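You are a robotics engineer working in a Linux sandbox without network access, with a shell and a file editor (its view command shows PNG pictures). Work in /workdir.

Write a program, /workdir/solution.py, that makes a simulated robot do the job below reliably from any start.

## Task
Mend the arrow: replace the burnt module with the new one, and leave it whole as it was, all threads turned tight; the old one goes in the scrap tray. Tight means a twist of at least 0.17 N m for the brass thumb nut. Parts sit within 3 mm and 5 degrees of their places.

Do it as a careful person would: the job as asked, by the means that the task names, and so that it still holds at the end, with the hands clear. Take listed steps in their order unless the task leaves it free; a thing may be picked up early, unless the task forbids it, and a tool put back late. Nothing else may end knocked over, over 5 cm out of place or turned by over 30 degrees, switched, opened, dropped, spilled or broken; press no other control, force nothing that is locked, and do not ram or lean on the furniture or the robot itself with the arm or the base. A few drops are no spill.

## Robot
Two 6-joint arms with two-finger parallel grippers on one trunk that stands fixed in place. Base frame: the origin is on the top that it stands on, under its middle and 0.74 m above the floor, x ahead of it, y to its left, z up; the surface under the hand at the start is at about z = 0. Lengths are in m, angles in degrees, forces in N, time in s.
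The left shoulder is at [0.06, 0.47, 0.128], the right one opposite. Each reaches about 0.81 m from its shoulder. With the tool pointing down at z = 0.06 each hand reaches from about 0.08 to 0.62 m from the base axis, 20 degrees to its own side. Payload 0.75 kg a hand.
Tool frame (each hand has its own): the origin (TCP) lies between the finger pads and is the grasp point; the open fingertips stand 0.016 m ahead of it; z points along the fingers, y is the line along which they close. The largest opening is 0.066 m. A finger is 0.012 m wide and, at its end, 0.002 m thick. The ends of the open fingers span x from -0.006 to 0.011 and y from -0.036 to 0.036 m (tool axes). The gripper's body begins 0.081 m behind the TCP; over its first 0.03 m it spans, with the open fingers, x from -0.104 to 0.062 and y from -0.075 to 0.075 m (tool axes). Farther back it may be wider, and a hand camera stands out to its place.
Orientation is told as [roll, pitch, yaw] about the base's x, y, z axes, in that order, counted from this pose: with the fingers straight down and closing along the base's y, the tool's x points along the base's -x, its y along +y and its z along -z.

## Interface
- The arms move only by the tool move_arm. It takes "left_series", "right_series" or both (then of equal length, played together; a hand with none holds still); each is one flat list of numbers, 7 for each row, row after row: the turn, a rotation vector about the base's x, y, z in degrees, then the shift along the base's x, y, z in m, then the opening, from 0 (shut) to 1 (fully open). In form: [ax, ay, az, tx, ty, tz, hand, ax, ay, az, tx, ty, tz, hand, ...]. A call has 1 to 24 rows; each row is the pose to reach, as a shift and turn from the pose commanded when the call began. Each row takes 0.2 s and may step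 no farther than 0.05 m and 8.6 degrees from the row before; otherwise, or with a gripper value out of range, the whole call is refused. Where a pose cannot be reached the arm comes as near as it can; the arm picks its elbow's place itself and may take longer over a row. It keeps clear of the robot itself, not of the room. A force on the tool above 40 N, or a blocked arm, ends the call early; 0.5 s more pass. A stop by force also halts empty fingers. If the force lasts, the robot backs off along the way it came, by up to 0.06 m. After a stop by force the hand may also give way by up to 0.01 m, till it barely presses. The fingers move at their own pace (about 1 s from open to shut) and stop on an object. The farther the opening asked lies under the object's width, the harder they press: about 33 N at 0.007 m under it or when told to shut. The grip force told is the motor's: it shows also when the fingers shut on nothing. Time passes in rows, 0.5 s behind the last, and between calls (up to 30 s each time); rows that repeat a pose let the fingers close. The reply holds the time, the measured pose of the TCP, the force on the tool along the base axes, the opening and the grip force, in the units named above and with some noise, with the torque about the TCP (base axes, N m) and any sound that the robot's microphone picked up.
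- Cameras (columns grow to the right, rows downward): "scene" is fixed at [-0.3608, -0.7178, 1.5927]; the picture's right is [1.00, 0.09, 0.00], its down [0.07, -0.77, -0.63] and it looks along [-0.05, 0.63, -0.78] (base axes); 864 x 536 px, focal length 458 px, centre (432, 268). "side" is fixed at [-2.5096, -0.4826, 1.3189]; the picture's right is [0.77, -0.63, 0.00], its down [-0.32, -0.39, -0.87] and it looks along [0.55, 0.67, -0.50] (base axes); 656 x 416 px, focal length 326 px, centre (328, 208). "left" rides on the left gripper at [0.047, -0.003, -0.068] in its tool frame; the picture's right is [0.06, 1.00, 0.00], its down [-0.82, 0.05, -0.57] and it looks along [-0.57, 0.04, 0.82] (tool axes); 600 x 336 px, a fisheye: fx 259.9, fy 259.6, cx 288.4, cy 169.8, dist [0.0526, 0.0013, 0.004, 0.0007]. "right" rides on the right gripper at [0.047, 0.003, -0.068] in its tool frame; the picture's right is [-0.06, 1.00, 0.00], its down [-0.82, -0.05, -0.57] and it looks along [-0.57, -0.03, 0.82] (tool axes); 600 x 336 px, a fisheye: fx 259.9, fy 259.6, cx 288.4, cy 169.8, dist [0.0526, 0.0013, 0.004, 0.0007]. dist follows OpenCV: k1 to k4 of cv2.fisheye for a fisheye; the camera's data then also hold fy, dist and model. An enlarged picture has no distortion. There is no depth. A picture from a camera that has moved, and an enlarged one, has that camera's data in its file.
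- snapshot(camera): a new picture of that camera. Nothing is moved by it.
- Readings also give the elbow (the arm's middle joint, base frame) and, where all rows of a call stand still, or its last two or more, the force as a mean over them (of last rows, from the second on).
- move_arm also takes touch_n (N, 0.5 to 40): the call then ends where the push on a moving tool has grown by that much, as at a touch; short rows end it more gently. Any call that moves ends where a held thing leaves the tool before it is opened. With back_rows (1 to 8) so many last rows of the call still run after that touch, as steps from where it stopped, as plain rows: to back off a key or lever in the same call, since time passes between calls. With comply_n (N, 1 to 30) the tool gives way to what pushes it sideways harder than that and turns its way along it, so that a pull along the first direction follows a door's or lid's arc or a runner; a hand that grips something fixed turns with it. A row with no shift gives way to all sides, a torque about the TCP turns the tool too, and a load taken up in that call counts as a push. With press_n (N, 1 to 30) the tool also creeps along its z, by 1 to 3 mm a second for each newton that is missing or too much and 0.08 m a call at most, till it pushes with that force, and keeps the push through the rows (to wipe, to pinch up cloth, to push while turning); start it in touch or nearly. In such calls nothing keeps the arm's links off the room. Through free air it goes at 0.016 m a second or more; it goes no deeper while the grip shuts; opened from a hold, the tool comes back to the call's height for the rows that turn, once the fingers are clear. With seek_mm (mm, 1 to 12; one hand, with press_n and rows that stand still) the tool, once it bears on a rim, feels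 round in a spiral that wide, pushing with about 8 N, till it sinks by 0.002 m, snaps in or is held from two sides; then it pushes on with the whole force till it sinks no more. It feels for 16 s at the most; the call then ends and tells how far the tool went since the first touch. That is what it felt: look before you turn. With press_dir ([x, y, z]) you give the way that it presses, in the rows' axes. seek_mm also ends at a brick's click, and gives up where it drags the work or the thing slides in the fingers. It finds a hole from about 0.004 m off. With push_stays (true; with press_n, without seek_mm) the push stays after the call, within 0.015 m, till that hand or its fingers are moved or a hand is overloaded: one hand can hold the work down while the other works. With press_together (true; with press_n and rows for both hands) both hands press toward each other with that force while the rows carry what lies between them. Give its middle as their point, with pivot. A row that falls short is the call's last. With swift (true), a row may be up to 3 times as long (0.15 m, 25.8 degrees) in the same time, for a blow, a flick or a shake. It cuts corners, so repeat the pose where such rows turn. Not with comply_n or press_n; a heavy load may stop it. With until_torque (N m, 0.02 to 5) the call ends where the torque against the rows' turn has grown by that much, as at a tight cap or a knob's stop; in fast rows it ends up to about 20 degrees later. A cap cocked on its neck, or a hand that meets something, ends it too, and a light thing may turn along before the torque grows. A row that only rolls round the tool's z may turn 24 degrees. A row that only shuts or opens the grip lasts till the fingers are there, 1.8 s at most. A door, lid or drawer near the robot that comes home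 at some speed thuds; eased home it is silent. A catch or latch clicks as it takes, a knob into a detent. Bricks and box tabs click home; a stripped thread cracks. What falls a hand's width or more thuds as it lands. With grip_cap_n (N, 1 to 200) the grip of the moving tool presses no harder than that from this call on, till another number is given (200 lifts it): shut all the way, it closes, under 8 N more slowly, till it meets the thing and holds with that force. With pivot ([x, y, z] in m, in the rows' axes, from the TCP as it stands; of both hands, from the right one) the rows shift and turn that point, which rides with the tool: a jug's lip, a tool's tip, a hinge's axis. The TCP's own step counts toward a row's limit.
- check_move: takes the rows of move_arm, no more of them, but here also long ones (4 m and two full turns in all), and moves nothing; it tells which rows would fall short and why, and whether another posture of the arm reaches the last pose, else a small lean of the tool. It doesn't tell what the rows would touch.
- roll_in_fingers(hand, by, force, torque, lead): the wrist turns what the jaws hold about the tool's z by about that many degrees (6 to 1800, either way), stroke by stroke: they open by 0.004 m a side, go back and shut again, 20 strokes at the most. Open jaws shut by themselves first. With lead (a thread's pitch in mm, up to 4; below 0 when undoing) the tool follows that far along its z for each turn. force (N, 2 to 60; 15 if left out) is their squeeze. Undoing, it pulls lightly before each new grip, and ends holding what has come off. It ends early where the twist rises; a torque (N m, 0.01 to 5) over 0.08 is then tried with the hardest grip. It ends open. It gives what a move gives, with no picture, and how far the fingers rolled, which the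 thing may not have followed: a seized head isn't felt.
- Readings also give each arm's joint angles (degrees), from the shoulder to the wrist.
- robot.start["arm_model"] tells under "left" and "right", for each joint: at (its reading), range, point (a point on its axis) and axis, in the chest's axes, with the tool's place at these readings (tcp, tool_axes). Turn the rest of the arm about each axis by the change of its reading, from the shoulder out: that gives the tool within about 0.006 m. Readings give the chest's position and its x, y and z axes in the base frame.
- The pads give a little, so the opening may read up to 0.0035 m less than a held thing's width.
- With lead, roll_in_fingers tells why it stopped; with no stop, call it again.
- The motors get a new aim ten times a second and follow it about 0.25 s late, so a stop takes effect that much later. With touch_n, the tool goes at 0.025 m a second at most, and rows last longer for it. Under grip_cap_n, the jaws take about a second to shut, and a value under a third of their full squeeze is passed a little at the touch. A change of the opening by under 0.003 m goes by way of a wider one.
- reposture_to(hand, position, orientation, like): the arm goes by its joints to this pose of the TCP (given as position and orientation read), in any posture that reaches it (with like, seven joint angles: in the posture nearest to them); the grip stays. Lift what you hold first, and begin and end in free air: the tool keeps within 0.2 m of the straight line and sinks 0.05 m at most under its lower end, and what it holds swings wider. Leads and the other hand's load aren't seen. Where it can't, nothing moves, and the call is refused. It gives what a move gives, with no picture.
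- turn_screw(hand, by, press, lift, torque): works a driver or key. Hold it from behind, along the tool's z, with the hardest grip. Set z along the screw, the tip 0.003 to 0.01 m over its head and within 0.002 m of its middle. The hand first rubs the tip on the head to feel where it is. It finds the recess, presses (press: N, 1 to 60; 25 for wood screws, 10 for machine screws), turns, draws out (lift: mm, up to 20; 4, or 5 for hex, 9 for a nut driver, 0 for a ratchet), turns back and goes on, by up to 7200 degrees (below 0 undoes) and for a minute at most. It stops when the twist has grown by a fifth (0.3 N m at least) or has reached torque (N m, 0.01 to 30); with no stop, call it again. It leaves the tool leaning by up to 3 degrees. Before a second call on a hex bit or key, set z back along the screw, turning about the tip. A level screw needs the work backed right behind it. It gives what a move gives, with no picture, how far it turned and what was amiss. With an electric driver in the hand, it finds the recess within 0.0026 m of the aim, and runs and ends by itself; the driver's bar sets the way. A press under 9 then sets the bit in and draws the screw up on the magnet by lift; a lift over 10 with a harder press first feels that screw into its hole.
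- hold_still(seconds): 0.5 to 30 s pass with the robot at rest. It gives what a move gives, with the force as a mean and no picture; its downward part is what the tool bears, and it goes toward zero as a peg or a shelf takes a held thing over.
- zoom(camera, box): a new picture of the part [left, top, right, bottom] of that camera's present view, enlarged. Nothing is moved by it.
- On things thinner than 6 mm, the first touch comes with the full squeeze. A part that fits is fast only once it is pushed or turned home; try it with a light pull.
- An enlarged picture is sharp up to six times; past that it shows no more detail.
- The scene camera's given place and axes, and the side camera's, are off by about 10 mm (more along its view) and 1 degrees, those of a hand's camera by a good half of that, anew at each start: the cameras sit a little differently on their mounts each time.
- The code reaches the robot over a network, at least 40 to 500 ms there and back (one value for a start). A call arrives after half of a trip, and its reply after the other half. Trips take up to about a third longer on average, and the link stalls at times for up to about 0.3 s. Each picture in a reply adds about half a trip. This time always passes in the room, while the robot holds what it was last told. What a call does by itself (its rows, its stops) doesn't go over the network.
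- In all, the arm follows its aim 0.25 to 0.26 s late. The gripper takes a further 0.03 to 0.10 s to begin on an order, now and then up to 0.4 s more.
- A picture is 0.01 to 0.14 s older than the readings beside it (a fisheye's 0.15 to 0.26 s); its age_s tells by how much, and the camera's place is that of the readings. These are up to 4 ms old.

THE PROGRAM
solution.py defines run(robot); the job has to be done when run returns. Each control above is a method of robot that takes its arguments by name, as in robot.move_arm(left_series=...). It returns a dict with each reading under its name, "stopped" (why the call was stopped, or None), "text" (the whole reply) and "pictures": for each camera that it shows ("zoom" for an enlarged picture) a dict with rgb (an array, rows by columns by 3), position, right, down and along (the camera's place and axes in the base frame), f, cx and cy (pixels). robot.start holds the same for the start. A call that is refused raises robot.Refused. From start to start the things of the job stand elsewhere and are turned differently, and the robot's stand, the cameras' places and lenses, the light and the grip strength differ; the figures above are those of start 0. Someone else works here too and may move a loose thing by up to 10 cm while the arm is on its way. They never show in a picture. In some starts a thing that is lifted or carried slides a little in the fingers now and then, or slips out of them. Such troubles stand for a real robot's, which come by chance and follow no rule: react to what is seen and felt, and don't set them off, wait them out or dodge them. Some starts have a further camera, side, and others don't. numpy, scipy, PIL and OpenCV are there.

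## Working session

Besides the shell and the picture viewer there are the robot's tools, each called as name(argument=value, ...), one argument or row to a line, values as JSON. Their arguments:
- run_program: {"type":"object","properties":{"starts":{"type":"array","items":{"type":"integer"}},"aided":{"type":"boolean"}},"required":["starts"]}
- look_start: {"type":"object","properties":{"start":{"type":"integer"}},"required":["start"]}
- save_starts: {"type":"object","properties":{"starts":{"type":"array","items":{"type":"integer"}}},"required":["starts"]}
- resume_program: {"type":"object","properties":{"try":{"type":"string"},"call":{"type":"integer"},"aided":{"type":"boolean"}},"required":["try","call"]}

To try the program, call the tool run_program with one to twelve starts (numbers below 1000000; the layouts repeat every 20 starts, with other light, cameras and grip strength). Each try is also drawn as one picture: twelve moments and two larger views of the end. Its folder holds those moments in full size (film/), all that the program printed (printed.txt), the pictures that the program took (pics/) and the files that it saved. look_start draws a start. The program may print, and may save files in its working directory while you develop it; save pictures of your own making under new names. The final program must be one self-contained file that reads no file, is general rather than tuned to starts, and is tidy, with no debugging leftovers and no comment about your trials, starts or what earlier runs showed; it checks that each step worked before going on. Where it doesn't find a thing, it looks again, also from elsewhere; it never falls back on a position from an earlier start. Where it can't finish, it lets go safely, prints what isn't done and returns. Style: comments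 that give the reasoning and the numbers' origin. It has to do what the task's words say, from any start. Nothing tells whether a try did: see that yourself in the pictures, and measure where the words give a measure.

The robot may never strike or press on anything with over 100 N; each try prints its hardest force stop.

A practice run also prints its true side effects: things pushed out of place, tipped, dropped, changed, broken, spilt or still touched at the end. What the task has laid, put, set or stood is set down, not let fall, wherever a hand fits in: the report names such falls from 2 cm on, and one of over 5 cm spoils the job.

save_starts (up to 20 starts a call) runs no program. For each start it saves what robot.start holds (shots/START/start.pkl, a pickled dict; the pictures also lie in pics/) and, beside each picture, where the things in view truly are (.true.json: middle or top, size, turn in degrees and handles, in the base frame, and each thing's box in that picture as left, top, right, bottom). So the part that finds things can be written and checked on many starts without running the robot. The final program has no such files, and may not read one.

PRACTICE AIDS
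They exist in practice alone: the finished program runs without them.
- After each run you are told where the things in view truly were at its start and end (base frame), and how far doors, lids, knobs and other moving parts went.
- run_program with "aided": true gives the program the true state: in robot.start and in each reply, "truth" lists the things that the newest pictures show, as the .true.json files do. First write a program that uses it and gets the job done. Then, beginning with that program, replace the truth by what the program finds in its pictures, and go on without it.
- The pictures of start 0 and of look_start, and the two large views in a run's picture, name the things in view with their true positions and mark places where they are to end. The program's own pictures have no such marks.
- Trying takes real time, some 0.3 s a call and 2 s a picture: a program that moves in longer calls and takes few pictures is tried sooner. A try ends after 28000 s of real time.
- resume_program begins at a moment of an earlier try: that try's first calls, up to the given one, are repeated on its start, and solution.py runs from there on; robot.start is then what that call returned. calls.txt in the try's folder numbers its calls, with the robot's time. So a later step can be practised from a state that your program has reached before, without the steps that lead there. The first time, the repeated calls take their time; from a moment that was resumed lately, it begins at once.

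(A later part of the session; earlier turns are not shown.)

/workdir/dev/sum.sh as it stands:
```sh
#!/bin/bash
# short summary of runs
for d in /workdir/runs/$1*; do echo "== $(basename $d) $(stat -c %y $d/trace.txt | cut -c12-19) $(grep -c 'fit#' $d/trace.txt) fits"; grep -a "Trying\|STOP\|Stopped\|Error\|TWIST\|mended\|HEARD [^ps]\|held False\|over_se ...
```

run_program(
  starts=[400,401,402,403,404,405,406,407,408,409,410,419],
)

```text
start 400: the program ran to its end; ended at 927 s after 456 calls; force stops 0; side effects: none; picture: runs/045_start400/film.png
truly, at the start (base frame, m): arrow sign board middle [0.179, 0.191, 0.024], turned -132.0 degrees; grey hood middle [0.129, 0.135, 0.026], turned -132.0 degrees; new module middle [0.17, -0.061, 0.01], turned 155.0 degrees; brass thumb nut middle [0.11, 0.152, 0.047], turned -132.0 degrees; scrap tray top [0.339, -0.049, 0.004], turned 135.0 degrees; scrap tray middle [0.339, -0.049, 0.012], turned 135.0 degrees; arrow sign leaflet middle [0.557, 0.044, 0.133], turned -93.0 degrees; blue neon vee middle [0.294, -0.315, 0.008], turned -86.0 degrees; long blue neon stroke middle [0.195, -0.315, 0.008], turned -93.0 degrees; yellow neon reel middle [0.545, 0.405, 0.018], turned -138.0 degrees; orange neon curl middle [0.391, -0.34, 0.008], turned -98.0 degrees
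truly, at the end (base frame, m): arrow sign board middle [0.182, 0.184, 0.024], turned -135.0 degrees; grey hood middle [0.13, 0.131, 0.026], turned -135.0 degrees; new module middle [0.14, 0.121, 0.022], turned -135.0 degrees; brass thumb nut middle [0.112, 0.149, 0.047], turned -166.0 degrees; burnt module middle [0.34, -0.052, 0.014], turned 167.0 degrees; scrap tray top [0.339, -0.049, 0.004], turned 135.0 degrees; marked clear plate middle [0.27, -0.53, 0.005], turned -90.0 degrees; blue neon vee middle [0.294, -0.315, 0.008], turned -86.0 degrees; long blue neon stroke middle [0.195, -0.315, 0.008], turned -93.0 degrees; orange neon curl middle [0.391, -0.34, 0.008], turned -98.0 degrees; orange neon arc middle [0.225, 0.714, 0.008], turned 180.0 degrees; cocktail sign leaflet middle [0.569, -0.53, 0.133], turned -90.0 degrees; yellow neon reel middle [0.545, 0.405, 0.018], turned -138.0 degrees; white neon leg middle [0.273, 0.83, 0.008], turned -93.0 degrees; orange neon reel middle [0.575, 0.69, 0.018], turned -138.0 degrees
Trying again: the new module and its seat do not show as they did.
Trying again: the new module and its seat do not show as they did.
The arrow is mended.

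start 401: the program ran to its end; ended at 1014 s after 537 calls; force stops 0; side effects: none; picture: runs/045_start401/film.png
truly, at the start (base frame, m): arrow sign board middle [0.234, 0.134, 0.024], turned -128.0 degrees; grey hood middle [0.188, 0.075, 0.026], turned -128.0 degrees; new module middle [0.175, -0.145, 0.01], turned -141.0 degrees; brass thumb nut middle [0.168, 0.09, 0.047], turned -128.0 degrees; scrap tray top [0.345, -0.115, 0.004], turned -90.0 degrees; scrap tray middle [0.345, -0.115, 0.012], turned -90.0 degrees; arrow sign leaflet middle [0.517, 0.038, 0.133], turned -89.0 degrees; blue neon vee middle [0.294, -0.315, 0.008], turned -86.0 degrees; orange neon curl middle [0.391, -0.34, 0.008], turned -98.0 degrees; long blue neon stroke middle [0.195, -0.315, 0.008], turned -93.0 degrees; yellow neon reel middle [0.545, 0.405, 0.018], turned -138.0 degrees
truly, at the end (base frame, m): arrow sign board middle [0.231, 0.137, 0.024], turned -131.0 degrees; grey hood middle [0.182, 0.08, 0.026], turned -131.0 degrees; new module middle [0.194, 0.071, 0.022], turned -131.0 degrees; brass thumb nut middle [0.163, 0.097, 0.047], turned -149.0 degrees; burnt module middle [0.347, -0.11, 0.014], turned -106.0 degrees; scrap tray top [0.345, -0.115, 0.004], turned -90.0 degrees; marked clear plate middle [0.27, -0.53, 0.005], turned -90.0 degrees; blue neon vee middle [0.294, -0.315, 0.008], turned -86.0 degrees; long blue neon stroke middle [0.195, -0.315, 0.008], turned -93.0 degrees; orange neon curl middle [0.391, -0.34, 0.008], turned -98.0 degrees; orange neon arc middle [0.225, 0.714, 0.008], turned 180.0 degrees; cocktail sign leaflet middle [0.569, -0.53, 0.133], turned -90.0 degrees; yellow neon reel middle [0.545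, 0.405, 0.018], turned -138.0 degrees; scrap tray middle [0.345, -0.115, 0.012], turned -90.0 degrees; orange neon reel middle [0.575, 0.69, 0.018], turned -138.0 degrees
Trying again: the new module slipped out of the fingers.
Trying again: stopped in row 1 (left hand): the held thing left the tool; the commanded pose is now the measured one.
Trying again: the hood has not gone all the way down.
Trying again: the hood has not gone all the way down.
The arrow is mended.

start 402: the program ran to its end; ended at 1012 s after 451 calls; force stops 0; side effects: none; picture: runs/045_start402/film.png
truly, at the start (base frame, m): arrow sign board middle [0.275, 0.147, 0.024], turned -102.0 degrees; grey hood middle [0.259, 0.074, 0.026], turned -102.0 degrees; new module middle [0.257, -0.024, 0.01], turned -171.0 degrees; brass thumb nut middle [0.235, 0.079, 0.047], turned -102.0 degrees; scrap tray top [0.345, -0.115, 0.004], turned -90.0 degrees; scrap tray middle [0.345, -0.115, 0.012], turned -90.0 degrees; arrow sign leaflet middle [0.538, 0.051, 0.133], turned -96.0 degrees; blue neon vee middle [0.295, -0.315, 0.008], turned -86.0 degrees; yellow neon reel middle [0.545, 0.405, 0.018], turned -138.0 degrees; long blue neon stroke middle [0.195, -0.315, 0.008], turned -93.0 degrees; orange neon curl middle [0.392, -0.34, 0.008], turned -98.0 degrees
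truly, at the end (base frame, m): arrow sign board middle [0.277, 0.152, 0.024], turned -104.0 degrees; grey hood middle [0.259, 0.08, 0.026], turned -104.0 degrees; new module middle [0.273, 0.076, 0.022], turned -104.0 degrees; brass thumb nut middle [0.235, 0.085, 0.047], turned -146.0 degrees; burnt module middle [0.346, -0.115, 0.014], turned 57.0 degrees; scrap tray top [0.345, -0.115, 0.004], turned -90.0 degrees; marked clear plate middle [0.27, -0.53, 0.005], turned -90.0 degrees; blue neon vee middle [0.295, -0.315, 0.008], turned -86.0 degrees; long blue neon stroke middle [0.195, -0.315, 0.008], turned -93.0 degrees; orange neon curl middle [0.392, -0.34, 0.008], turned -98.0 degrees; orange neon arc middle [0.225, 0.714, 0.008], turned -180.0 degrees; cocktail sign leaflet middle [0.569, -0.53, 0.133], turned -90.0 degrees; gel glue bottle middle [0.385, -0.725, 0.061], turned -90.0 degrees; yellow neon reel middle [0.545, 0.405, 0.018], turned -138.0 degrees; scrap tray middle [0.345, -0.115, 0.012], turned -90.0 degrees; white neon leg middle [0.273, 0.83, 0.008], turned -93.0 degrees
The arrow is mended.

start 403: the program ran to its end; ended at 1047 s after 467 calls; force stops 0; side effects: none; picture: runs/045_start403/film.png
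truly, at the start (base frame, m): arrow sign board middle [0.318, 0.133, 0.024], turned -135.0 degrees; grey hood middle [0.266, 0.079, 0.026], turned -135.0 degrees; new module middle [0.174, -0.166, 0.01], turned -113.0 degrees; brass thumb nut middle [0.248, 0.097, 0.047], turned -135.0 degrees; scrap tray top [0.345, -0.115, 0.004], turned -90.0 degrees; scrap tray middle [0.345, -0.115, 0.012], turned -90.0 degrees; blue neon vee middle [0.295, -0.315, 0.008], turned -86.0 degrees; arrow sign leaflet middle [0.567, 0.019, 0.133], turned -91.0 degrees; long blue neon stroke middle [0.195, -0.315, 0.008], turned -93.0 degrees; orange neon curl middle [0.392, -0.34, 0.008], turned -98.0 degrees; yellow neon reel middle [0.545, 0.405, 0.018], turned -138.0 degrees
truly, at the end (base frame, m): arrow sign board middle [0.315, 0.134, 0.024], turned -136.0 degrees; grey hood middle [0.262, 0.081, 0.026], turned -136.0 degrees; brass thumb nut middle [0.244, 0.1, 0.047], turned 138.0 degrees; burnt module middle [0.342, -0.116, 0.014], turned 46.0 degrees; scrap tray top [0.345, -0.115, 0.004], turned -90.0 degrees; marked clear plate middle [0.27, -0.53, 0.005], turned -90.0 degrees; blue neon vee middle [0.295, -0.315, 0.008], turned -86.0 degrees; long blue neon stroke middle [0.195, -0.315, 0.008], turned -93.0 degrees; orange neon curl middle [0.392, -0.34, 0.008], turned -98.0 degrees; cocktail sign leaflet middle [0.569, -0.53, 0.133], turned -90.0 degrees; orange neon arc middle [0.225, 0.714, 0.008], turned -180.0 degrees; yellow neon reel middle [0.545, 0.405, 0.018], turned -138.0 degrees; scrap tray middle [0.345, -0.115, 0.012], turned -90.0 degrees; orange neon reel middle [0.575, 0.69, 0.018], turned -138.0 degrees
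The arrow is mended.

start 404: the program ran to its end; ended at 854 s after 453 calls; force stops 0; side effects: none; picture: runs/045_start404/film.png
truly, at the start (base frame, m): arrow sign board middle [0.189, 0.158, 0.024], turned -87.0 degrees; grey hood middle [0.193, 0.083, 0.026], turned -87.0 degrees; new module middle [0.2, -0.138, 0.01], turned -10.0 degrees; brass thumb nut middle [0.168, 0.082, 0.047], turned -87.0 degrees; scrap tray top [0.302, -0.1, 0.004], turned 24.0 degrees; scrap tray middle [0.302, -0.1, 0.012], turned 24.0 degrees; long blue neon stroke middle [0.245, -0.265, 0.008], turned -93.0 degrees; blue neon vee middle [0.345, -0.265, 0.008], turned -86.0 degrees; arrow sign leaflet middle [0.579, 0.041, 0.133], turned -83.0 degrees; orange neon curl middle [0.442, -0.29, 0.008], turned -98.0 degrees
truly, at the end (base frame, m): arrow sign board middle [0.186, 0.161, 0.024], turned -90.0 degrees; grey hood middle [0.186, 0.086, 0.026], turned -90.0 degrees; new module middle [0.201, 0.086, 0.022], turned -90.0 degrees; brass thumb nut middle [0.161, 0.086, 0.047], turned 142.0 degrees; burnt module middle [0.303, -0.101, 0.014], turned -168.0 degrees; scrap tray top [0.302, -0.1, 0.004], turned 24.0 degrees; marked clear plate middle [0.32, -0.48, 0.005], turned -90.0 degrees; long blue neon stroke middle [0.245, -0.265, 0.008], turned -93.0 degrees; blue neon vee middle [0.345, -0.265, 0.008], turned -86.0 degrees; gel glue bottle middle [0.435, -0.675, 0.061], turned -90.0 degrees; orange neon curl middle [0.442, -0.29, 0.008], turned -98.0 degrees; cocktail sign leaflet middle [0.619, -0.48, 0.133], turned -90.0 degrees; orange neon arc middle [0.275, 0.765, 0.008], turned -180.0 degrees; yellow neon reel middle [0.595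, 0.455, 0.018], turned -138.0 degrees; scrap tray middle [0.302, -0.1, 0.012], turned 24.0 degrees
Trying again: the hood has not gone all the way down.
The arrow is mended.

start 405: the program ran to its end; ended at 946 s after 457 calls; force stops 0; side effects: none; picture: runs/045_start405/film.png
truly, at the start (base frame, m): arrow sign board middle [0.232, 0.179, 0.024], turned -107.0 degrees; grey hood middle [0.21, 0.107, 0.026], turned -107.0 degrees; new module middle [0.264, 0.004, 0.01], turned -93.0 degrees; brass thumb nut middle [0.186, 0.114, 0.047], turned -107.0 degrees; scrap tray top [0.301, -0.12, 0.004], turned 154.0 degrees; scrap tray middle [0.301, -0.12, 0.012], turned 154.0 degrees; arrow sign leaflet middle [0.558, 0.015, 0.133], turned -92.0 degrees; yellow neon reel middle [0.545, 0.405, 0.018], turned -138.0 degrees; blue neon vee middle [0.294, -0.315, 0.008], turned -86.0 degrees; orange neon curl middle [0.391, -0.34, 0.008], turned -98.0 degrees; long blue neon stroke middle [0.195, -0.315, 0.008], turned -93.0 degrees
truly, at the end (base frame, m): arrow sign board middle [0.233, 0.181, 0.024], turned -111.0 degrees; grey hood middle [0.206, 0.11, 0.026], turned -111.0 degrees; new module middle [0.22, 0.105, 0.022], turned -111.0 degrees; brass thumb nut middle [0.183, 0.12, 0.047], turned -158.0 degrees; burnt module middle [0.3, -0.12, 0.014], turned 154.0 degrees; scrap tray top [0.301, -0.12, 0.004], turned 153.0 degrees; marked clear plate middle [0.27, -0.53, 0.005], turned -90.0 degrees; blue neon vee middle [0.294, -0.315, 0.008], turned -86.0 degrees; long blue neon stroke middle [0.195, -0.315, 0.008], turned -93.0 degrees; orange neon curl middle [0.391, -0.34, 0.008], turned -98.0 degrees; orange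 neon arc middle [0.225, 0.714, 0.008], turned 180.0 degrees; gel glue bottle middle [0.385, -0.725, 0.061], turned -90.0 degrees; cocktail sign leaflet middle [0.569, -0.53, 0.133], turned -90.0 degrees; yellow neon reel middle [0.545, 0.405, 0.018], turned -138.0 degrees; scrap tray middle [0.301, -0.12, 0.012], turned 153.0 degrees; white neon leg middle [0.273, 0.83, 0.008], turned -93.0 degrees
The arrow is mended.

start 406: the program ran to its end; ended at 1111 s after 511 calls; force stops 0; side effects: none; picture: runs/045_start406/film.png
truly, at the start (base frame, m): arrow sign board middle [0.358, 0.123, 0.024], turned -82.0 degrees; grey hood middle [0.369, 0.048, 0.026], turned -82.0 degrees; new module middle [0.284, -0.113, 0.01], turned 69.0 degrees; brass thumb nut middle [0.344, 0.045, 0.047], turned -82.0 degrees; scrap tray top [0.395, -0.115, 0.004], turned -90.0 degrees; scrap tray middle [0.395, -0.115, 0.012], turned -90.0 degrees; blue neon vee middle [0.345, -0.315, 0.008], turned -86.0 degrees; arrow sign leaflet middle [0.59, 0.039, 0.133], turned -93.0 degrees; long blue neon stroke middle [0.245, -0.315, 0.008], turned -93.0 degrees; orange neon curl middle [0.442, -0.34, 0.008], turned -98.0 degrees; yellow neon reel middle [0.595, 0.405, 0.018], turned -138.0 degrees
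truly, at the end (base frame, m): arrow sign board middle [0.353, 0.125, 0.024], turned -85.0 degrees; grey hood middle [0.359, 0.05, 0.026], turned -85.0 degrees; new module middle [0.374, 0.051, 0.022], turned -86.0 degrees; brass thumb nut middle [0.334, 0.048, 0.047], turned -141.0 degrees; burnt module middle [0.395, -0.113, 0.014], turned 3.0 degrees; scrap tray top [0.395, -0.115, 0.004], turned -90.0 degrees; marked clear plate middle [0.32, -0.53, 0.005], turned -90.0 degrees; long blue neon stroke middle [0.245, -0.315, 0.008], turned -93.0 degrees; blue neon vee middle [0.345, -0.315, 0.008], turned -86.0 degrees; orange neon curl middle [0.442, -0.34, 0.008], turned -98.0 degrees; orange neon arc middle [0.275, 0.715, 0.008], turned -180.0 degrees; cocktail sign leaflet middle [0.619, -0.53, 0.133], turned -90.0 degrees; yellow neon reel middle [0.595, 0.405, 0.018], turned -138.0 degrees; scrap tray middle [0.395, -0.115, 0.012], turned -90.0 degrees; white neon leg middle [0.323, 0.83, 0.008], turned -93.0 degrees
Trying again: the burnt module was moved.
The arrow is mended.

start 407: the program ran to its end; ended at 966 s after 474 calls; force stops 0; side effects: none; picture: runs/045_start407/film.png
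truly, at the start (base frame, m): arrow sign board middle [0.219, 0.109, 0.024], turned -87.0 degrees; grey hood middle [0.224, 0.034, 0.026], turned -87.0 degrees; new module middle [0.241, -0.153, 0.01], turned -173.0 degrees; brass thumb nut middle [0.199, 0.033, 0.047], turned -87.0 degrees; scrap tray top [0.399, 0.165, 0.004], turned 128.0 degrees; scrap tray middle [0.399, 0.165, 0.012], turned 128.0 degrees; arrow sign leaflet middle [0.611, 0.031, 0.133], turned -93.0 degrees; blue neon vee middle [0.344, -0.315, 0.008], turned -86.0 degrees; long blue neon stroke middle [0.245, -0.315, 0.008], turned -93.0 degrees; orange neon curl middle [0.441, -0.34, 0.008], turned -98.0 degrees; yellow neon reel middle [0.595, 0.405, 0.018], turned -138.0 degrees
truly, at the end (base frame, m): arrow sign board middle [0.208, 0.11, 0.024], turned -90.0 degrees; grey hood middle [0.208, 0.035, 0.026], turned -90.0 degrees; new module middle [0.223, 0.035, 0.022], turned -90.0 degrees; brass thumb nut middle [0.183, 0.035, 0.047], turned 70.0 degrees; burnt module middle [0.402, 0.164, 0.014], turned 133.0 degrees; scrap tray top [0.399, 0.165, 0.004], turned 128.0 degrees; marked clear plate middle [0.32, -0.53, 0.005], turned -90.0 degrees; long blue neon stroke middle [0.245, -0.315, 0.008], turned -93.0 degrees; blue neon vee middle [0.344, -0.315, 0.008], turned -86.0 degrees; orange neon curl middle [0.441, -0.34, 0.008], turned -98.0 degrees; orange neon arc middle [0.275, 0.714, 0.008], turned 180.0 degrees; gel glue bottle middle [0.435, -0.725, 0.061], turned -90.0 degrees; scrap tray middle [0.399, 0.165, 0.012], turned 128.0 degrees; cocktail sign leaflet middle [0.619, -0.53, 0.133], turned -90.0 degrees; yellow neon reel middle [0.595, 0.405, 0.018], turned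 -138.0 degrees
Trying again: the thumb nut slipped out of the fingers.
Trying again: the thumb nut slipped out of the fingers.
The arrow is mended.

start 408: the program ran to its end; ended at 949 s after 512 calls; force stops 0; side effects: none; picture: runs/045_start408/film.png
truly, at the start (base frame, m): arrow sign board middle [0.216, 0.065, 0.024], turned -38.0 degrees; grey hood middle [0.274, 0.019, 0.026], turned -38.0 degrees; new module middle [0.411, 0.089, 0.01], turned 62.0 degrees; brass thumb nut middle [0.259, -0.001, 0.047], turned -38.0 degrees; scrap tray top [0.308, -0.151, 0.004], turned -79.0 degrees; scrap tray middle [0.308, -0.151, 0.012], turned -79.0 degrees; arrow sign leaflet middle [0.579, 0.008, 0.133], turned -83.0 degrees; blue neon vee middle [0.345, -0.315, 0.008], turned -86.0 degrees; long blue neon stroke middle [0.245, -0.315, 0.008], turned -93.0 degrees; orange neon curl middle [0.442, -0.34, 0.008], turned -98.0 degrees; yellow neon reel middle [0.595, 0.405, 0.018], turned -138.0 degrees
truly, at the end (base frame, m): arrow sign board middle [0.216, 0.065, 0.024], turned -40.0 degrees; grey hood middle [0.274, 0.018, 0.026], turned -40.0 degrees; new module middle [0.284, 0.029, 0.022], turned -39.0 degrees; brass thumb nut middle [0.258, -0.002, 0.047], turned -165.0 degrees; burnt module middle [0.307, -0.15, 0.014], turned 3.0 degrees; scrap tray top [0.308, -0.151, 0.004], turned -79.0 degrees; marked clear plate middle [0.32, -0.53, 0.005], turned -90.0 degrees; long blue neon stroke middle [0.245, -0.315, 0.008], turned -93.0 degrees; blue neon vee middle [0.345, -0.315, 0.008], turned -86.0 degrees; orange neon curl middle [0.442, -0.34, 0.008], turned -98.0 degrees; orange neon arc middle [0.275,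 0.715, 0.008], turned -180.0 degrees; scrap tray middle [0.308, -0.151, 0.012], turned -79.0 degrees; cocktail sign leaflet middle [0.619, -0.53, 0.133], turned -90.0 degrees; yellow neon reel middle [0.595, 0.405, 0.018], turned -138.0 degrees; white neon leg middle [0.323, 0.83, 0.008], turned -93.0 degrees
Trying again: the hood has not gone all the way down.
Trying again: the thumb nut stands on the stud's end.
The arrow is mended.

start 409: the program ran to its end; ended at 1501 s after 779 calls; force stops 0; side effects: none; picture: runs/045_start409/film.png
truly, at the start (base frame, m): arrow sign board middle [0.188, 0.09, 0.024], turned -84.0 degrees; grey hood middle [0.196, 0.015, 0.026], turned -84.0 degrees; new module middle [0.286, -0.115, 0.01], turned -53.0 degrees; brass thumb nut middle [0.171, 0.012, 0.047], turned -84.0 degrees; scrap tray top [0.395, -0.065, 0.004], turned -90.0 degrees; blue neon vee middle [0.345, -0.265, 0.008], turned -86.0 degrees; scrap tray middle [0.395, -0.065, 0.012], turned -90.0 degrees; long blue neon stroke middle [0.245, -0.265, 0.008], turned -93.0 degrees; orange neon curl middle [0.442, -0.29, 0.008], turned -98.0 degrees; arrow sign leaflet middle [0.557, 0.114, 0.133], turned -88.0 degrees; marked clear plate middle [0.32, -0.48, 0.005], turned -90.0 degrees
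truly, at the end (base frame, m): arrow sign board middle [0.201, 0.093, 0.024], turned -81.0 degrees; grey hood middle [0.213, 0.019, 0.026], turned -81.0 degrees; new module middle [0.227, 0.021, 0.022], turned -81.0 degrees; brass thumb nut middle [0.188, 0.015, 0.047], turned 174.0 degrees; burnt module middle [0.395, -0.069, 0.014], turned 76.0 degrees; scrap tray top [0.395, -0.065, 0.004], turned -90.0 degrees; marked clear plate middle [0.32, -0.48, 0.005], turned -90.0 degrees; long blue neon stroke middle [0.245, -0.265, 0.008], turned -93.0 degrees; blue neon vee middle [0.345, -0.265, 0.008], turned -86.0 degrees; gel glue bottle middle [0.435, -0.675, 0.061], turned -90.0 degrees; orange neon curl middle [0.442, -0.29, 0.008], turned -98.0 degrees; orange neon arc middle [0.275, 0.765, 0.008], turned -180.0 degrees; cocktail sign leaflet middle [0.619, -0.48, 0.133], turned -90.0 degrees; yellow neon reel middle [0.595, 0.455, 0.018], turned -138.0 degrees
Trying again: the new module stands on the socket's rim.
Trying again: the hood was moved.
Trying again: the thumb nut does not show on the stud.
The arrow is mended.

start 410: the program ran to its end; ended at 1112 s after 472 calls; force stops 0; side effects: none; picture: runs/045_start410/film.png
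truly, at the start (base frame, m): arrow sign board middle [0.176, 0.138, 0.024], turned -68.0 degrees; grey hood middle [0.204, 0.068, 0.026], turned -68.0 degrees; new module middle [0.152, -0.118, 0.01], turned -10.0 degrees; brass thumb nut middle [0.181, 0.059, 0.047], turned -68.0 degrees; scrap tray top [0.295, -0.137, 0.004], turned 99.0 degrees; scrap tray middle [0.295, -0.137, 0.012], turned 99.0 degrees; arrow sign leaflet middle [0.554, 0.008, 0.133], turned -93.0 degrees; blue neon vee middle [0.294, -0.315, 0.008], turned -86.0 degrees; yellow neon reel middle [0.545, 0.405, 0.018], turned -138.0 degrees; orange neon curl middle [0.391, -0.34, 0.008], turned -98.0 degrees; long blue neon stroke middle [0.195, -0.315, 0.008], turned -93.0 degrees
truly, at the end (base frame, m): arrow sign board middle [0.171, 0.145, 0.024], turned -72.0 degrees; grey hood middle [0.194, 0.074, 0.026], turned -72.0 degrees; brass thumb nut middle [0.171, 0.066, 0.047], turned -166.0 degrees; burnt module middle [0.293, -0.14, 0.014], turned 72.0 degrees; scrap tray top [0.295, -0.137, 0.004], turned 99.0 degrees; marked clear plate middle [0.27, -0.53, 0.005], turned -90.0 degrees; blue neon vee middle [0.294, -0.315, 0.008], turned -86.0 degrees; long blue neon stroke middle [0.195, -0.315, 0.008], turned -93.0 degrees; orange neon curl middle [0.391, -0.34, 0.008], turned -98.0 degrees; cocktail sign leaflet middle [0.569, -0.53, 0.133], turned -90.0 degrees; orange neon arc middle [0.225, 0.714, 0.008], turned 180.0 degrees; yellow neon reel middle [0.545, 0.405, 0.018], turned -138.0 degrees; scrap tray middle [0.295, -0.137, 0.012], turned 99.0 degrees; white neon leg middle [0.273, 0.83, 0.008], turned -93.0 degrees; orange neon reel middle [0.575, 0.69, 0.018], turned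 -138.0 degrees
The arrow is mended.

start 419: the program ran to its end; ended at 958 s after 519 calls; force stops 0; side effects: none; picture: runs/045_start419/film.png
truly, at the start (base frame, m): arrow sign board middle [0.192, 0.071, 0.024], turned -106.0 degrees; grey hood middle [0.171, -0.001, 0.026], turned -106.0 degrees; new module middle [0.337, 0.062, 0.01], turned 46.0 degrees; brass thumb nut middle [0.147, 0.006, 0.047], turned -106.0 degrees; scrap tray top [0.395, -0.065, 0.004], turned -90.0 degrees; scrap tray middle [0.395, -0.065, 0.012], turned -90.0 degrees; blue neon vee middle [0.344, -0.265, 0.008], turned -86.0 degrees; long blue neon stroke middle [0.245, -0.265, 0.008], turned -93.0 degrees; orange neon curl middle [0.441, -0.29, 0.008], turned -98.0 degrees; arrow sign leaflet middle [0.586, 0.083, 0.133], turned -83.0 degrees; yellow neon reel middle [0.595, 0.455, 0.018], turned -138.0 degrees; marked clear plate middle [0.32, -0.48, 0.005], turned -90.0 degrees
truly, at the end (base frame, m): arrow sign board middle [0.188, 0.08, 0.024], turned -111.0 degrees; grey hood middle [0.161, 0.011, 0.026], turned -112.0 degrees; new module middle [0.175, 0.005, 0.022], turned -111.0 degrees; brass thumb nut middle [0.138, 0.02, 0.047], turned 15.0 degrees; burnt module middle [0.394, -0.068, 0.014], turned -127.0 degrees; scrap tray top [0.395, -0.065, 0.004], turned -90.0 degrees; marked clear plate middle [0.32, -0.48, 0.005], turned -90.0 degrees; long blue neon stroke middle [0.245, -0.265, 0.008], turned -93.0 degrees; blue neon vee middle [0.344, -0.265, 0.008], turned -86.0 degrees; orange neon curl middle [0.441, -0.29, 0.008], turned -98.0 degrees; gel glue bottle middle [0.435, -0.675, 0.061], turned -90.0 degrees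; cocktail sign leaflet middle [0.619, -0.48, 0.133], turned -90.0 degrees; orange neon arc middle [0.275, 0.764, 0.008], turned 180.0 degrees; yellow neon reel middle [0.595, 0.455, 0.018], turned -138.0 degrees
The arrow is mended.
```

```bash
cd /workdir/dev; ./sum.sh 045; for d in ../runs/045_*; do echo $(basename $d) $(grep -a "off_seat" $d/trace.txt | grep -a "new module\|hood" | tail -2 | cut -c1-90 | tr -s ' ') $(grep -a "off_seat thumb" $d/trace.txt | tail -1 | tr -s ' '); done
```

```text
== 045_start400 22:23:15 146 fits
[53]0 [152]1 [172]2 [210]3 
   [221]   held False [  1.56   2.36 -23.29] tilt 0.8 
   [224]   held False [  1.56   2.36 -23.29] tilt 0.8 
   [224]   over_seat None 
   [227] Trying again: the new module and its seat do not show as they did.
   [229]   held False [  1.56   2.36 -23.29] tilt 0.8 
   [229]   over_seat None 
   [232] Trying again: the new module and its seat do not show as they did.
   [234]   held False [  1.56   2.36 -23.29] tilt 0.8 
[267]4 [296]5 
   [451] TWIST 0.37 <6s>
[455]6 [456]7 
   [456] The arrow is mended.
== 045_start401 22:25:03 179 fits
[53]0 [168]1 [187]2 [226]3 
   [262] Trying again: the new module slipped out of the fingers.
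   [263]   STOP stopped in row 1 (left hand): the held thing left the tool; the commanded pose is now the measured one
   [263] Trying again: stopped in row 1 (left hand): the held thing left the tool; the commanded pose is now the measured one.
[311]4 
   [338] Trying again: the hood has not gone all the way down.
   [352] Trying again: the hood has not gone all the way down.
[398]5 
   [532] TWIST 0.41 <5s>
[536]6 [537]7 
   [537] The arrow is mended.
== 045_start402 22:24:10 138 fits
[54]0 [177]1 [197]2 [242]3 [272]4 [305]5 
   [446] TWIST 0.37 <8s>
[450]6 [451]7 
   [451] The arrow is mended.
== 045_start403 22:24:24 136 fits
[52]0 [171]1 [194]2 [240]3 [298]4 [335]5 
   [462] TWIST 0.39 <5s>
[466]6 [467]7 
   [467] The arrow is mended.
== 045_start404 22:21:03 141 fits
[53]0 [190]1 [212]2 [258]3 [289]4 
   [322] Trying again: the hood has not gone all the way down.
[337]5 
   [448] TWIST 0.41 <5s>
[452]6 [453]7 
   [453] The arrow is mended.
== 045_start405 22:23:03 133 fits
[55]0 [178]1 [198]2 [238]3 [273]4 [300]5 
   [452] TWIST 0.42 <7s>
[456]6 [457]7 
   [457] The arrow is mended.
== 045_start406 22:25:16 152 fits
[51]0 [159]1 [179]2 
   [235] Trying again: the burnt module was moved.
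[261]3 [314]4 [349]5 
   [506] TWIST 0.29 <7s>
[510]6 [511]7 
   [511] The arrow is mended.
== 045_start407 22:22:59 154 fits
[54]0 
   [174]   STOP stopped in row 8 (left hand): the held thing left the tool; the commanded pose is now the measured one
   [174] Trying again: the thumb nut slipped out of the fingers.
[220]1 [240]2 [278]3 [310]4 [339]5 
   [354]   STOP stopped in row 1 (left hand): the held thing left the tool; the commanded pose is now the measured one
   [354] Trying again: the thumb nut slipped out of the fingers.
   [453]   STOP stopped in row 10 (left hand): the torque grew by the amount asked; the commanded pose is now the measured one
   [469] TWIST 0.36 <8s>
[473]6 [474]7 
   [474] The arrow is mended.
== 045_start408 22:24:20 151 fits
[54]0 [184]1 [206]2 [247]3 [282]4 
   [312] Trying again: the hood has not gone all the way down.
[331]5 
   [363] Trying again: the thumb nut stands on the stud's end.
   [507] TWIST 0.37 <5s>
[511]6 [512]7 
   [512] The arrow is mended.
== 045_start409 22:33:42 215 fits
[56]0 [171]1 [191]2 [233]3 
   [318] Trying again: the new module stands on the socket's rim.
[338]4 
   [342] Trying again: the hood was moved.
[379]5 
   [505]   STOP stopped in row 10 (left hand): the torque grew by the amount asked; the commanded pose is now the measured one
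   [510] Trying again: the thumb nut does not show on the stud.
   [774] TWIST 0.39 <6s>
[778]6 [779]7 
   [779] The arrow is mended.
== 045_start410 22:24:53 140 fits
[52]0 [181]1 [206]2 [250]3 [289]4 [321]5 
   [467] TWIST 0.36 <6s>
[471]6 [472]7 
   [472] The arrow is mended.
== 045_start419 22:23:38 147 fits
[56]0 [199]1 [223]2 [259]3 [287]4 [331]5 
   [514] TWIST 0.37 <10s>
[518]6 [519]7 
   [519] The arrow is mended.
045_start400 [267] off_seat new module [ 0.04 0.82 -0.12 0.26 0.06 0.47] [296] off_seat hood [ 0.18 0.49 0.12 0.11 -0.16 0.07] [455] off_seat thumb nut [ 0.03 -0.51 -0.37 -0.32 0.14 -0.01]
045_start401 [311] off_seat new module [0.01 0.26 0.34 0.14 0.04 0.02] [398] off_seat hood [ 0.4 -0.34 -0.33 0.3 0.19 -0.02] [536] off_seat thumb nut [-0.31 0.15 -0.78 -0.01 -0.06 0.13]
045_start402 [272] off_seat new module [ 0.09 0.66 -0.23 0.41 -0.13 0.04] [305] off_seat hood [-0.02 0.13 -0.43 0.39 0.01 -0.06] [450] off_seat thumb nut [ 0.27 0.14 -0.26 -0.39 0.04 -0.06]
045_start403 [298] off_seat new module [ 0.08 0.38 0.1 0.33 -0.12 0.4 ] [335] off_seat hood [ 0.32 -0.55 0.11 -0.04 0.16 -0.21] [466] off_seat thumb nut [-0.34 -0.37 -0.46 0.41 -0.3 -0.03]
045_start404 [289] off_seat new module [ 0.1 0.45 0.45 0.43 -0.18 0.11] [337] off_seat hood [ 0.43 -0.22 -0.27 0.14 -0.09 -0.06] [452] off_seat thumb nut [-0.44 -0.35 0.08 0.21 0.15 0.02]
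045_start405 [273] off_seat new module [ 0.06 0.63 -0.26 -0.04 -0.12 -0.12] [300] off_seat hood [ 0.32 0.12 -0.58 0.06 0.38 0.22] [456] off_seat thumb nut [-0.16 -0.08 -0.11 -0.43 -0.11 0.07]
045_start406 [314] off_seat new module [-0.16 -0.55 0.18 0.21 0.05 -0.21] [349] off_seat hood [-0.59 0.35 -0.08 0.06 0.01 -0.01] [510] off_seat thumb nut [-0.21 -0.45 -0.12 -0.3 0.33 0.04]
045_start407 [310] off_seat new module [-0.09 0.51 0.11 -0.12 0.15 0.2 ] [339] off_seat hood [ 0.32 -0.32 -0.2 0.25 -0.11 -0.16] [473] off_seat thumb nut [-0.53 -0.13 0.08 -0.45 -0.06 -0.01]
045_start408 [282] off_seat new module [ 0.04 0.13 0.64 1.09 -0.22 0.05] [331] off_seat hood [ 0.45 -0.24 -0.48 0.45 -0.02 0. ] [511] off_seat thumb nut [-0.1 -0.06 -0.66 -0.19 0.03 -0.02]
045_start409 [338] off_seat new module [-0.05 0.07 0.41 0.67 -0.22 0.39] [379] off_seat hood [ 0.5 0.08 -0.37 0.17 0.09 -0.05] [778] off_seat thumb nut [ 0.27 -0.08 -0.97 -0.49 -0.22 -0.06]
045_start410 [289] off_seat new module [-0.01 -0.41 0.5 0.49 -0.07 0.42] [321] off_seat hood [-0.32 0.07 0.56 0.23 -0.58 0.47] [471] off_seat thumb nut [-0.15 0.13 0.34 -0.34 0.5 0. ]
045_start419 [287] off_seat new module [-0.03 -0.94 -0.25 0.26 0.02 -0.15] [331] off_seat hood [-0.29 -0.12 -0.42 0.23 0.16 -0.06] [518] off_seat thumb nut [ 0.26 0.13 -0.74 0.06 0.05 -0.08]
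```

View /workdir/runs/045_start409/film.png

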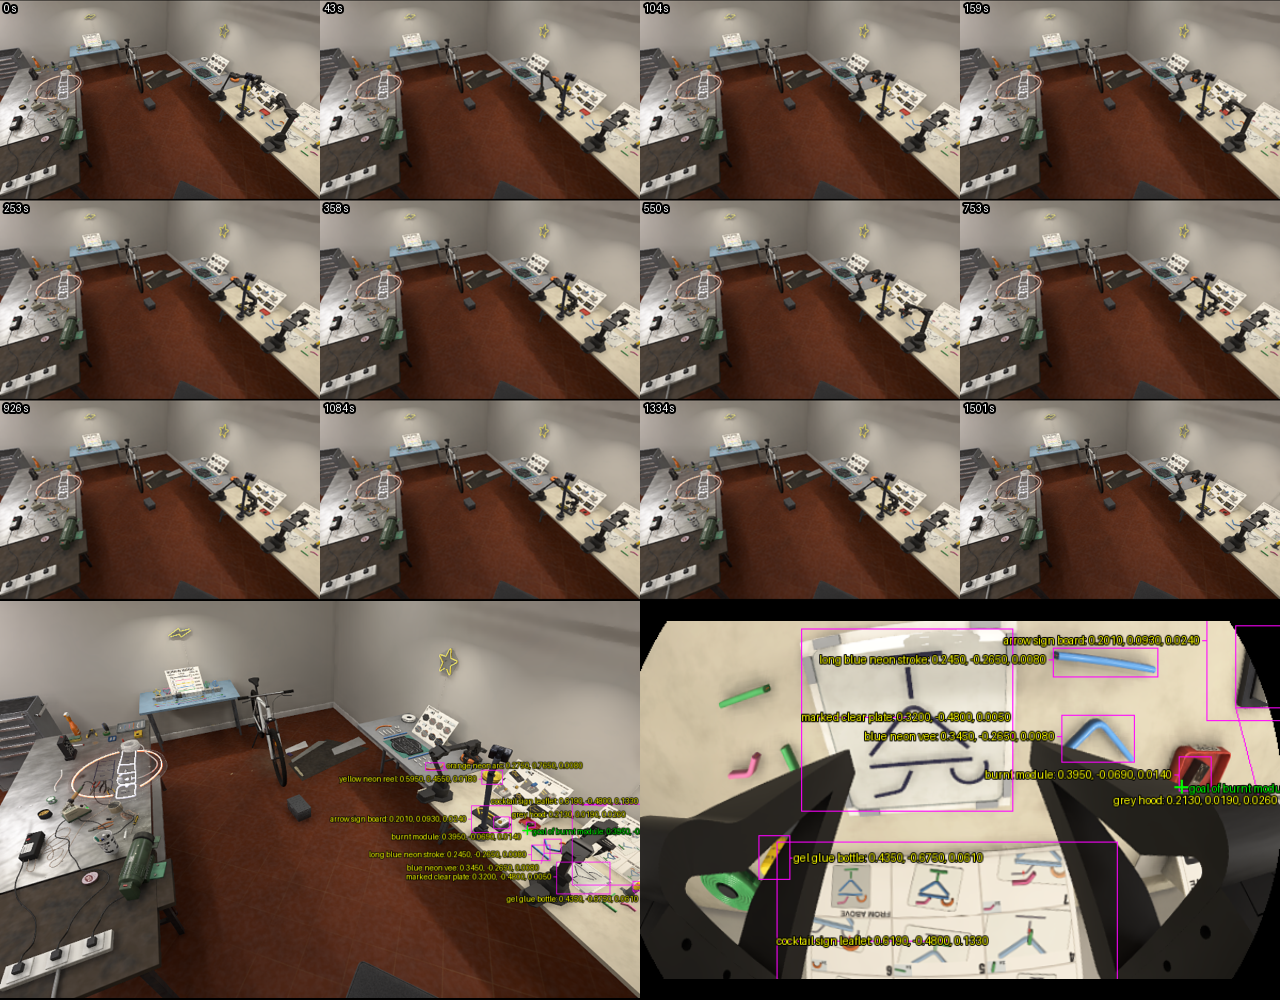

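```bash
cd /workdir/dev; show(){ awk -v a=$2 -v b=$3 '{n=substr($1,2,length($1)-2)+0} n>=a&&n<=b' ../runs/045_start$1/trace.txt | grep -av "fit#\|travel\|RECOVER\|CHECKP" | cut -c1-190; }; echo 401; show 401 322 398; echo 404; show 404 300 337; echo 408; show 408 296 331
```

```text
401
[322]   held True [ -1.21   0.11 -26.47] tilt 0.7 
[325]   held True [ -1.38   0.14 -26.39] tilt 0.9 
[325]   over_seat [-0.41  1.38 52.53  0.95 -1.03 -0.05] 
[327]   settle [ 0.16  0.74 -0.77 -0.11  0.4  -0.1 ] 
[328]   held True [ -1.39   0.14 -26.34] tilt 0.9 
[328]   over_seat [-0.96 -0.35 46.22 -0.23 -0.26 -0.14] 
[329]   held True [ -1.51   0.18 -26.24] tilt 1.0 
[329]   over_seat [-0.64 -0.14 46.63 -0.09 -0.28 -0.22] 
[334]   settle [-0.28 -0.18 -1.71  0.23 -0.43  0.  ] 
[335]   held True [ -1.4    0.14 -26.31] tilt 0.9 
[335]   over_seat [0.04 0.27 9.22 0.1  0.62 0.17] 
[336]   set_down 9.2 -> (191.1,74.7,40.6,y142.9,t0.9) F [ 0.6  3.5 13.8] load (192.1,74.2,14.3,y-127.2,t0.8) 
[337]   press left 6 -> (191.2,74.6,40.6,y143.0,t1.2) F [-1.8  6.9 11.5] other [-0.8 -0.2  0. ] 
[338]   held True [ -1.73   0.2  -25.94] tilt 1.9 
[338]   over_seat [-0.6   1.57  2.24  1.06  0.85 -0.16] 
[338] Trying again: the hood has not gone all the way down.
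[342]   held True [ -1.61   0.21 -26.1 ] tilt 1.9 
[342]   over_seat [-1.52  0.26 46.38 -0.21  0.04  0.2 ] 
[343]   held True [ -1.58   0.21 -26.17] tilt 1.9 
[343]   over_seat [-1.42  0.46 46.57 -0.14 -0.02  0.24] 
[348]   settle [-0.31  0.01 -0.85 -0.21  0.15  0.11] 
[349]   held True [ -1.55   0.19 -26.13] tilt 1.8 
[349]   over_seat [ 0.09 -0.23 10.51 -0.06 -0.1   0.08] 
[350]   set_down 10.5 -> (191.2,74.0,42.9,y142.9,t1.5) F [-0.1  6.3 13.8] load (191.8,73.3,16.7,y-127.4,t0.3) 
[351]   press left 6 -> (191.3,74.1,40.5,y142.8,t1.5) F [0.3 1.6 8.5] other [ 0.  -0.3  0. ] 
[352]   held True [ -1.7    0.22 -25.8 ] tilt 2.5 
[352]   over_seat [-0.33  1.54  2.14  1.01 -0.01 -0.42] 
[352] Trying again: the hood has not gone all the way down.
[356]   held True [ -1.49   0.19 -26.09] tilt 2.4 
[358]   set_down 4.2 -> (160.0,-40.0,29.2,y142.6,t2.3) F [ 1.  -4.9 12.2] load (160.3,-40.4,3.0,y-127.8,t0.1) 
[364] FOUND hood (159.4,-40.3,1.2,y-127.6,t0.0) back 0.404 
[364] plan hood 1 places -> left (-0.0,-0.0,28.0,y90.0,t0.0) 
[369]   settle [ 0.23  1.26  1.13  0.17 -0.15  0.19] 
[372]   settle [ 0.02 -0.14 -0.53 -0.22 -0.11 -0.36] 
[373]   settle [ 0.17  0.34 -0.82 -0.18  0.02 -0.38] 
[374] GRIP hood left 0.047 (160.5,-38.4,28.2,y-38.0,t0.3) 
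[376]   held True [  1.64  -0.19 -32.04] tilt 0.6 
[378]   held True [  1.63  -0.13 -32.05] tilt 0.6 
[378]   over_seat [ 0.37  1.5  51.56  0.03 -0.75  0.31] 
[379]   settle [ 0.81  0.53  0.94 -0.62  0.41  0.13] 
[380]   held True [  1.71  -0.14 -32.14] tilt 0.7 
[380]   over_seat [-0.37  0.47 47.77  0.15 -0.79  0.09] 
[381]   held True [  1.64  -0.15 -32.07] tilt 0.6 
[381]   over_seat [ 0.26  0.03 47.56  0.02 -0.67  0.03] 
[385]   settle [ 0.02  0.45 -1.29  0.41 -0.22  0.03] 
[386]   held True [  1.68  -0.11 -32.11] tilt 0.7 
[386]   over_seat [-1.01 -0.04  9.29 -0.08  0.66 -0.03] 
[390]   settle [ 0.24 -0.21  0.09  0.63 -0.25  0.06] 
[391]   held True [  1.69  -0.13 -32.11] tilt 0.7 
[391]   over_seat [-0.48  0.36 10.93 -0.17  0.62  0.08] 
[392]   set_down 10.9 -> (190.9,73.8,48.8,y-37.5,t0.9) F [ 0.   2.4 11.9] load (192.2,73.1,16.7,y-127.4,t0.6) 
[393]   press left 6 -> (190.4,74.5,47.2,y-37.5,t1.1) F [-0.3  0.9 10.6] other [-0.3 -0.1  0. ] 
[394]   held True [  2.57  -0.12 -31.95] tilt 2.7 
[394]   over_seat [ 0.53  1.23  1.03  1.91  0.38 -0.08] 
[398]   off_seat hood [ 0.4  -0.34 -0.33  0.3   0.19 -0.02] 
[398] ===== fit_nut
404
[300] GRIP hood left 0.0472 (60.5,182.9,26.1,y2.8,t0.2) 
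[302]   held True [ -0.17   0.07 -26.13] tilt 0.3 
[305]   held True [ -0.31   0.07 -26.08] tilt 0.2 
[305]   over_seat [-2.77  2.74 41.55  0.08  0.04  0.14] 
[307]   settle [-0.14 -0.19 -0.31  0.05  0.05  0.19] 
[308]   held True [ -0.3    0.09 -26.09] tilt 0.2 
[308]   over_seat [ 0.02 -0.12 46.32 -0.11 -0.01  0.24] 
[309]   held True [ -0.31   0.09 -26.08] tilt 0.2 
[309]   over_seat [ 0.17 -0.09 46.5  -0.08 -0.04  0.23] 
[318]   settle [-0.1  -0.52  0.11  0.17  0.15 -0.32] 
[319]   held True [ -0.33   0.03 -26.04] tilt 0.2 
[319]   over_seat [ 0.54 -0.31 10.89  0.04  0.4  -0.32] 
[320]   set_down 10.9 -> (191.7,82.0,41.9,y2.1,t0.4) F [-0.9  4.4 13.6] load (191.6,81.9,15.9,y-88.3,t0.3) 
[321]   press left 6 -> (191.8,82.0,41.8,y2.1,t0.4) F [-0.3  1.9 10.1] other [-1.1  0.   0.8] 
[322]   held True [ -0.4   -0.02 -25.67] tilt 0.4 
[322]   over_seat [ 1.98  1.1   3.16  0.27 -0.67 -0.5 ] 
[322] Trying again: the hood has not gone all the way down.
[326]   held True [ -0.38  -0.08 -25.69] tilt 0.6 
[326]   over_seat [ 0.35 -0.2  46.66 -0.1  -0.73  0.08] 
[327]   held True [ -0.37  -0.12 -25.7 ] tilt 0.6 
[327]   over_seat [ 0.59 -0.15 46.77 -0.1  -0.82  0.06] 
[329]   settle [ 0.03  0.2   0.3   0.31 -0.13 -0.19] 
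[330]   held True [ -0.4   -0.2  -25.66] tilt 0.7 
[330]   over_seat [ 0.08 -0.44 11.17  0.29  0.46 -0.26] 
[331]   set_down 11.2 -> (190.7,83.2,38.5,y2.4,t1.4) F [ 2.  -2.2 11.1] load (190.6,83.6,12.8,y-88.0,t0.7) 
[332]   press left 6 -> (190.6,83.2,38.5,y2.5,t1.3) F [ 0.3 -2.9 11.5] other [-0.2  0.5 -0.4] 
[333]   held True [ -0.47  -0.22 -25.64] tilt 0.8 
[333]   over_seat [ 0.46 -0.05 -0.33  0.28  0.31 -0.03] 
[337]   off_seat hood [ 0.43 -0.22 -0.27  0.14 -0.09 -0.06] 
[337] ===== fit_nut
408
[296]   held True [  0.35   0.04 -27.68] tilt 0.1 
[296]   over_seat [ 2.02 -1.31 42.64  0.07 -0.26  0.34] 
[298]   settle [ 0.46 -0.08 -0.11  0.72 -0.12 -0.3 ] 
[299]   held True [  0.25   0.01 -27.58] tilt 0.1 
[299]   over_seat [ 0.76  0.02 46.95  0.5   0.32 -0.23] 
[300]   held True [  0.24   0.   -27.56] tilt 0.1 
[300]   over_seat [ 0.51  0.02 47.22  0.53  0.23 -0.19] 
[306]   settle [-0.    0.52 -1.44  0.07 -0.05  0.04] 
[307]   held True [  0.26   0.03 -27.56] tilt 0.1 
[307]   over_seat [-0.67  0.62  9.37  0.1   0.13  0.04] 
[308]   settle [-0.36 -0.1  -1.02 -0.06  0.09  0.04] 
[309]   held True [  0.28   0.03 -27.59] tilt 0.1 
[309]   over_seat [-0.3  -0.1   9.94 -0.05  0.03  0.05] 
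[310]   set_down 9.9 -> (275.4,20.7,43.3,y53.6,t0.7) F [-1.6 -0.6  9.4] load (275.6,20.6,15.8,y-36.4,t0.7) 
[311]   press left 6 -> (275.5,20.7,43.2,y53.6,t0.7) F [-2.8  3.1  9.7] other [ 1.1  0.4 -0.1] 
[312]   held True [  0.62   0.01 -27.31] tilt 1.3 
[312]   over_seat [ 1.82 -1.03  3.13  0.61 -0.47 -0.24] 
[312] Trying again: the hood has not gone all the way down.
[316]   held True [  0.61   0.01 -27.29] tilt 1.2 
[316]   over_seat [-0.19 -0.9  48.22  0.1  -0.21  0.13] 
[317]   held True [  0.62  -0.01 -27.31] tilt 1.2 
[317]   over_seat [ 0.1  -0.76 48.27  0.09 -0.21  0.14] 
[323]   settle [-0.01 -0.26 -1.17 -0.38  0.47  0.04] 
[324]   held True [  0.63  -0.01 -27.29] tilt 1.3 
[324]   over_seat [ 0.03 -0.61  9.69 -0.56  0.23  0.04] 
[325]   set_down 9.7 -> (275.5,22.3,40.5,y54.0,t2.0) F [-0.5 -1.1  8.5] load (275.2,22.1,13.2,y-36.2,t0.7) 
[326]   press left 6 -> (275.4,22.2,39.7,y54.0,t2.1) F [ 1.3 -0.3  7.7] other [-0.1 -0.6  0. ] 
[327]   held True [  0.98   0.   -27.14] tilt 2.6 
[327]   over_seat [ 0.4  -0.16 -0.39  0.3   0.03  0.04] 
[331]   off_seat hood [ 0.45 -0.24 -0.48  0.45 -0.02  0.  ] 
[331] ===== fit_nut
```

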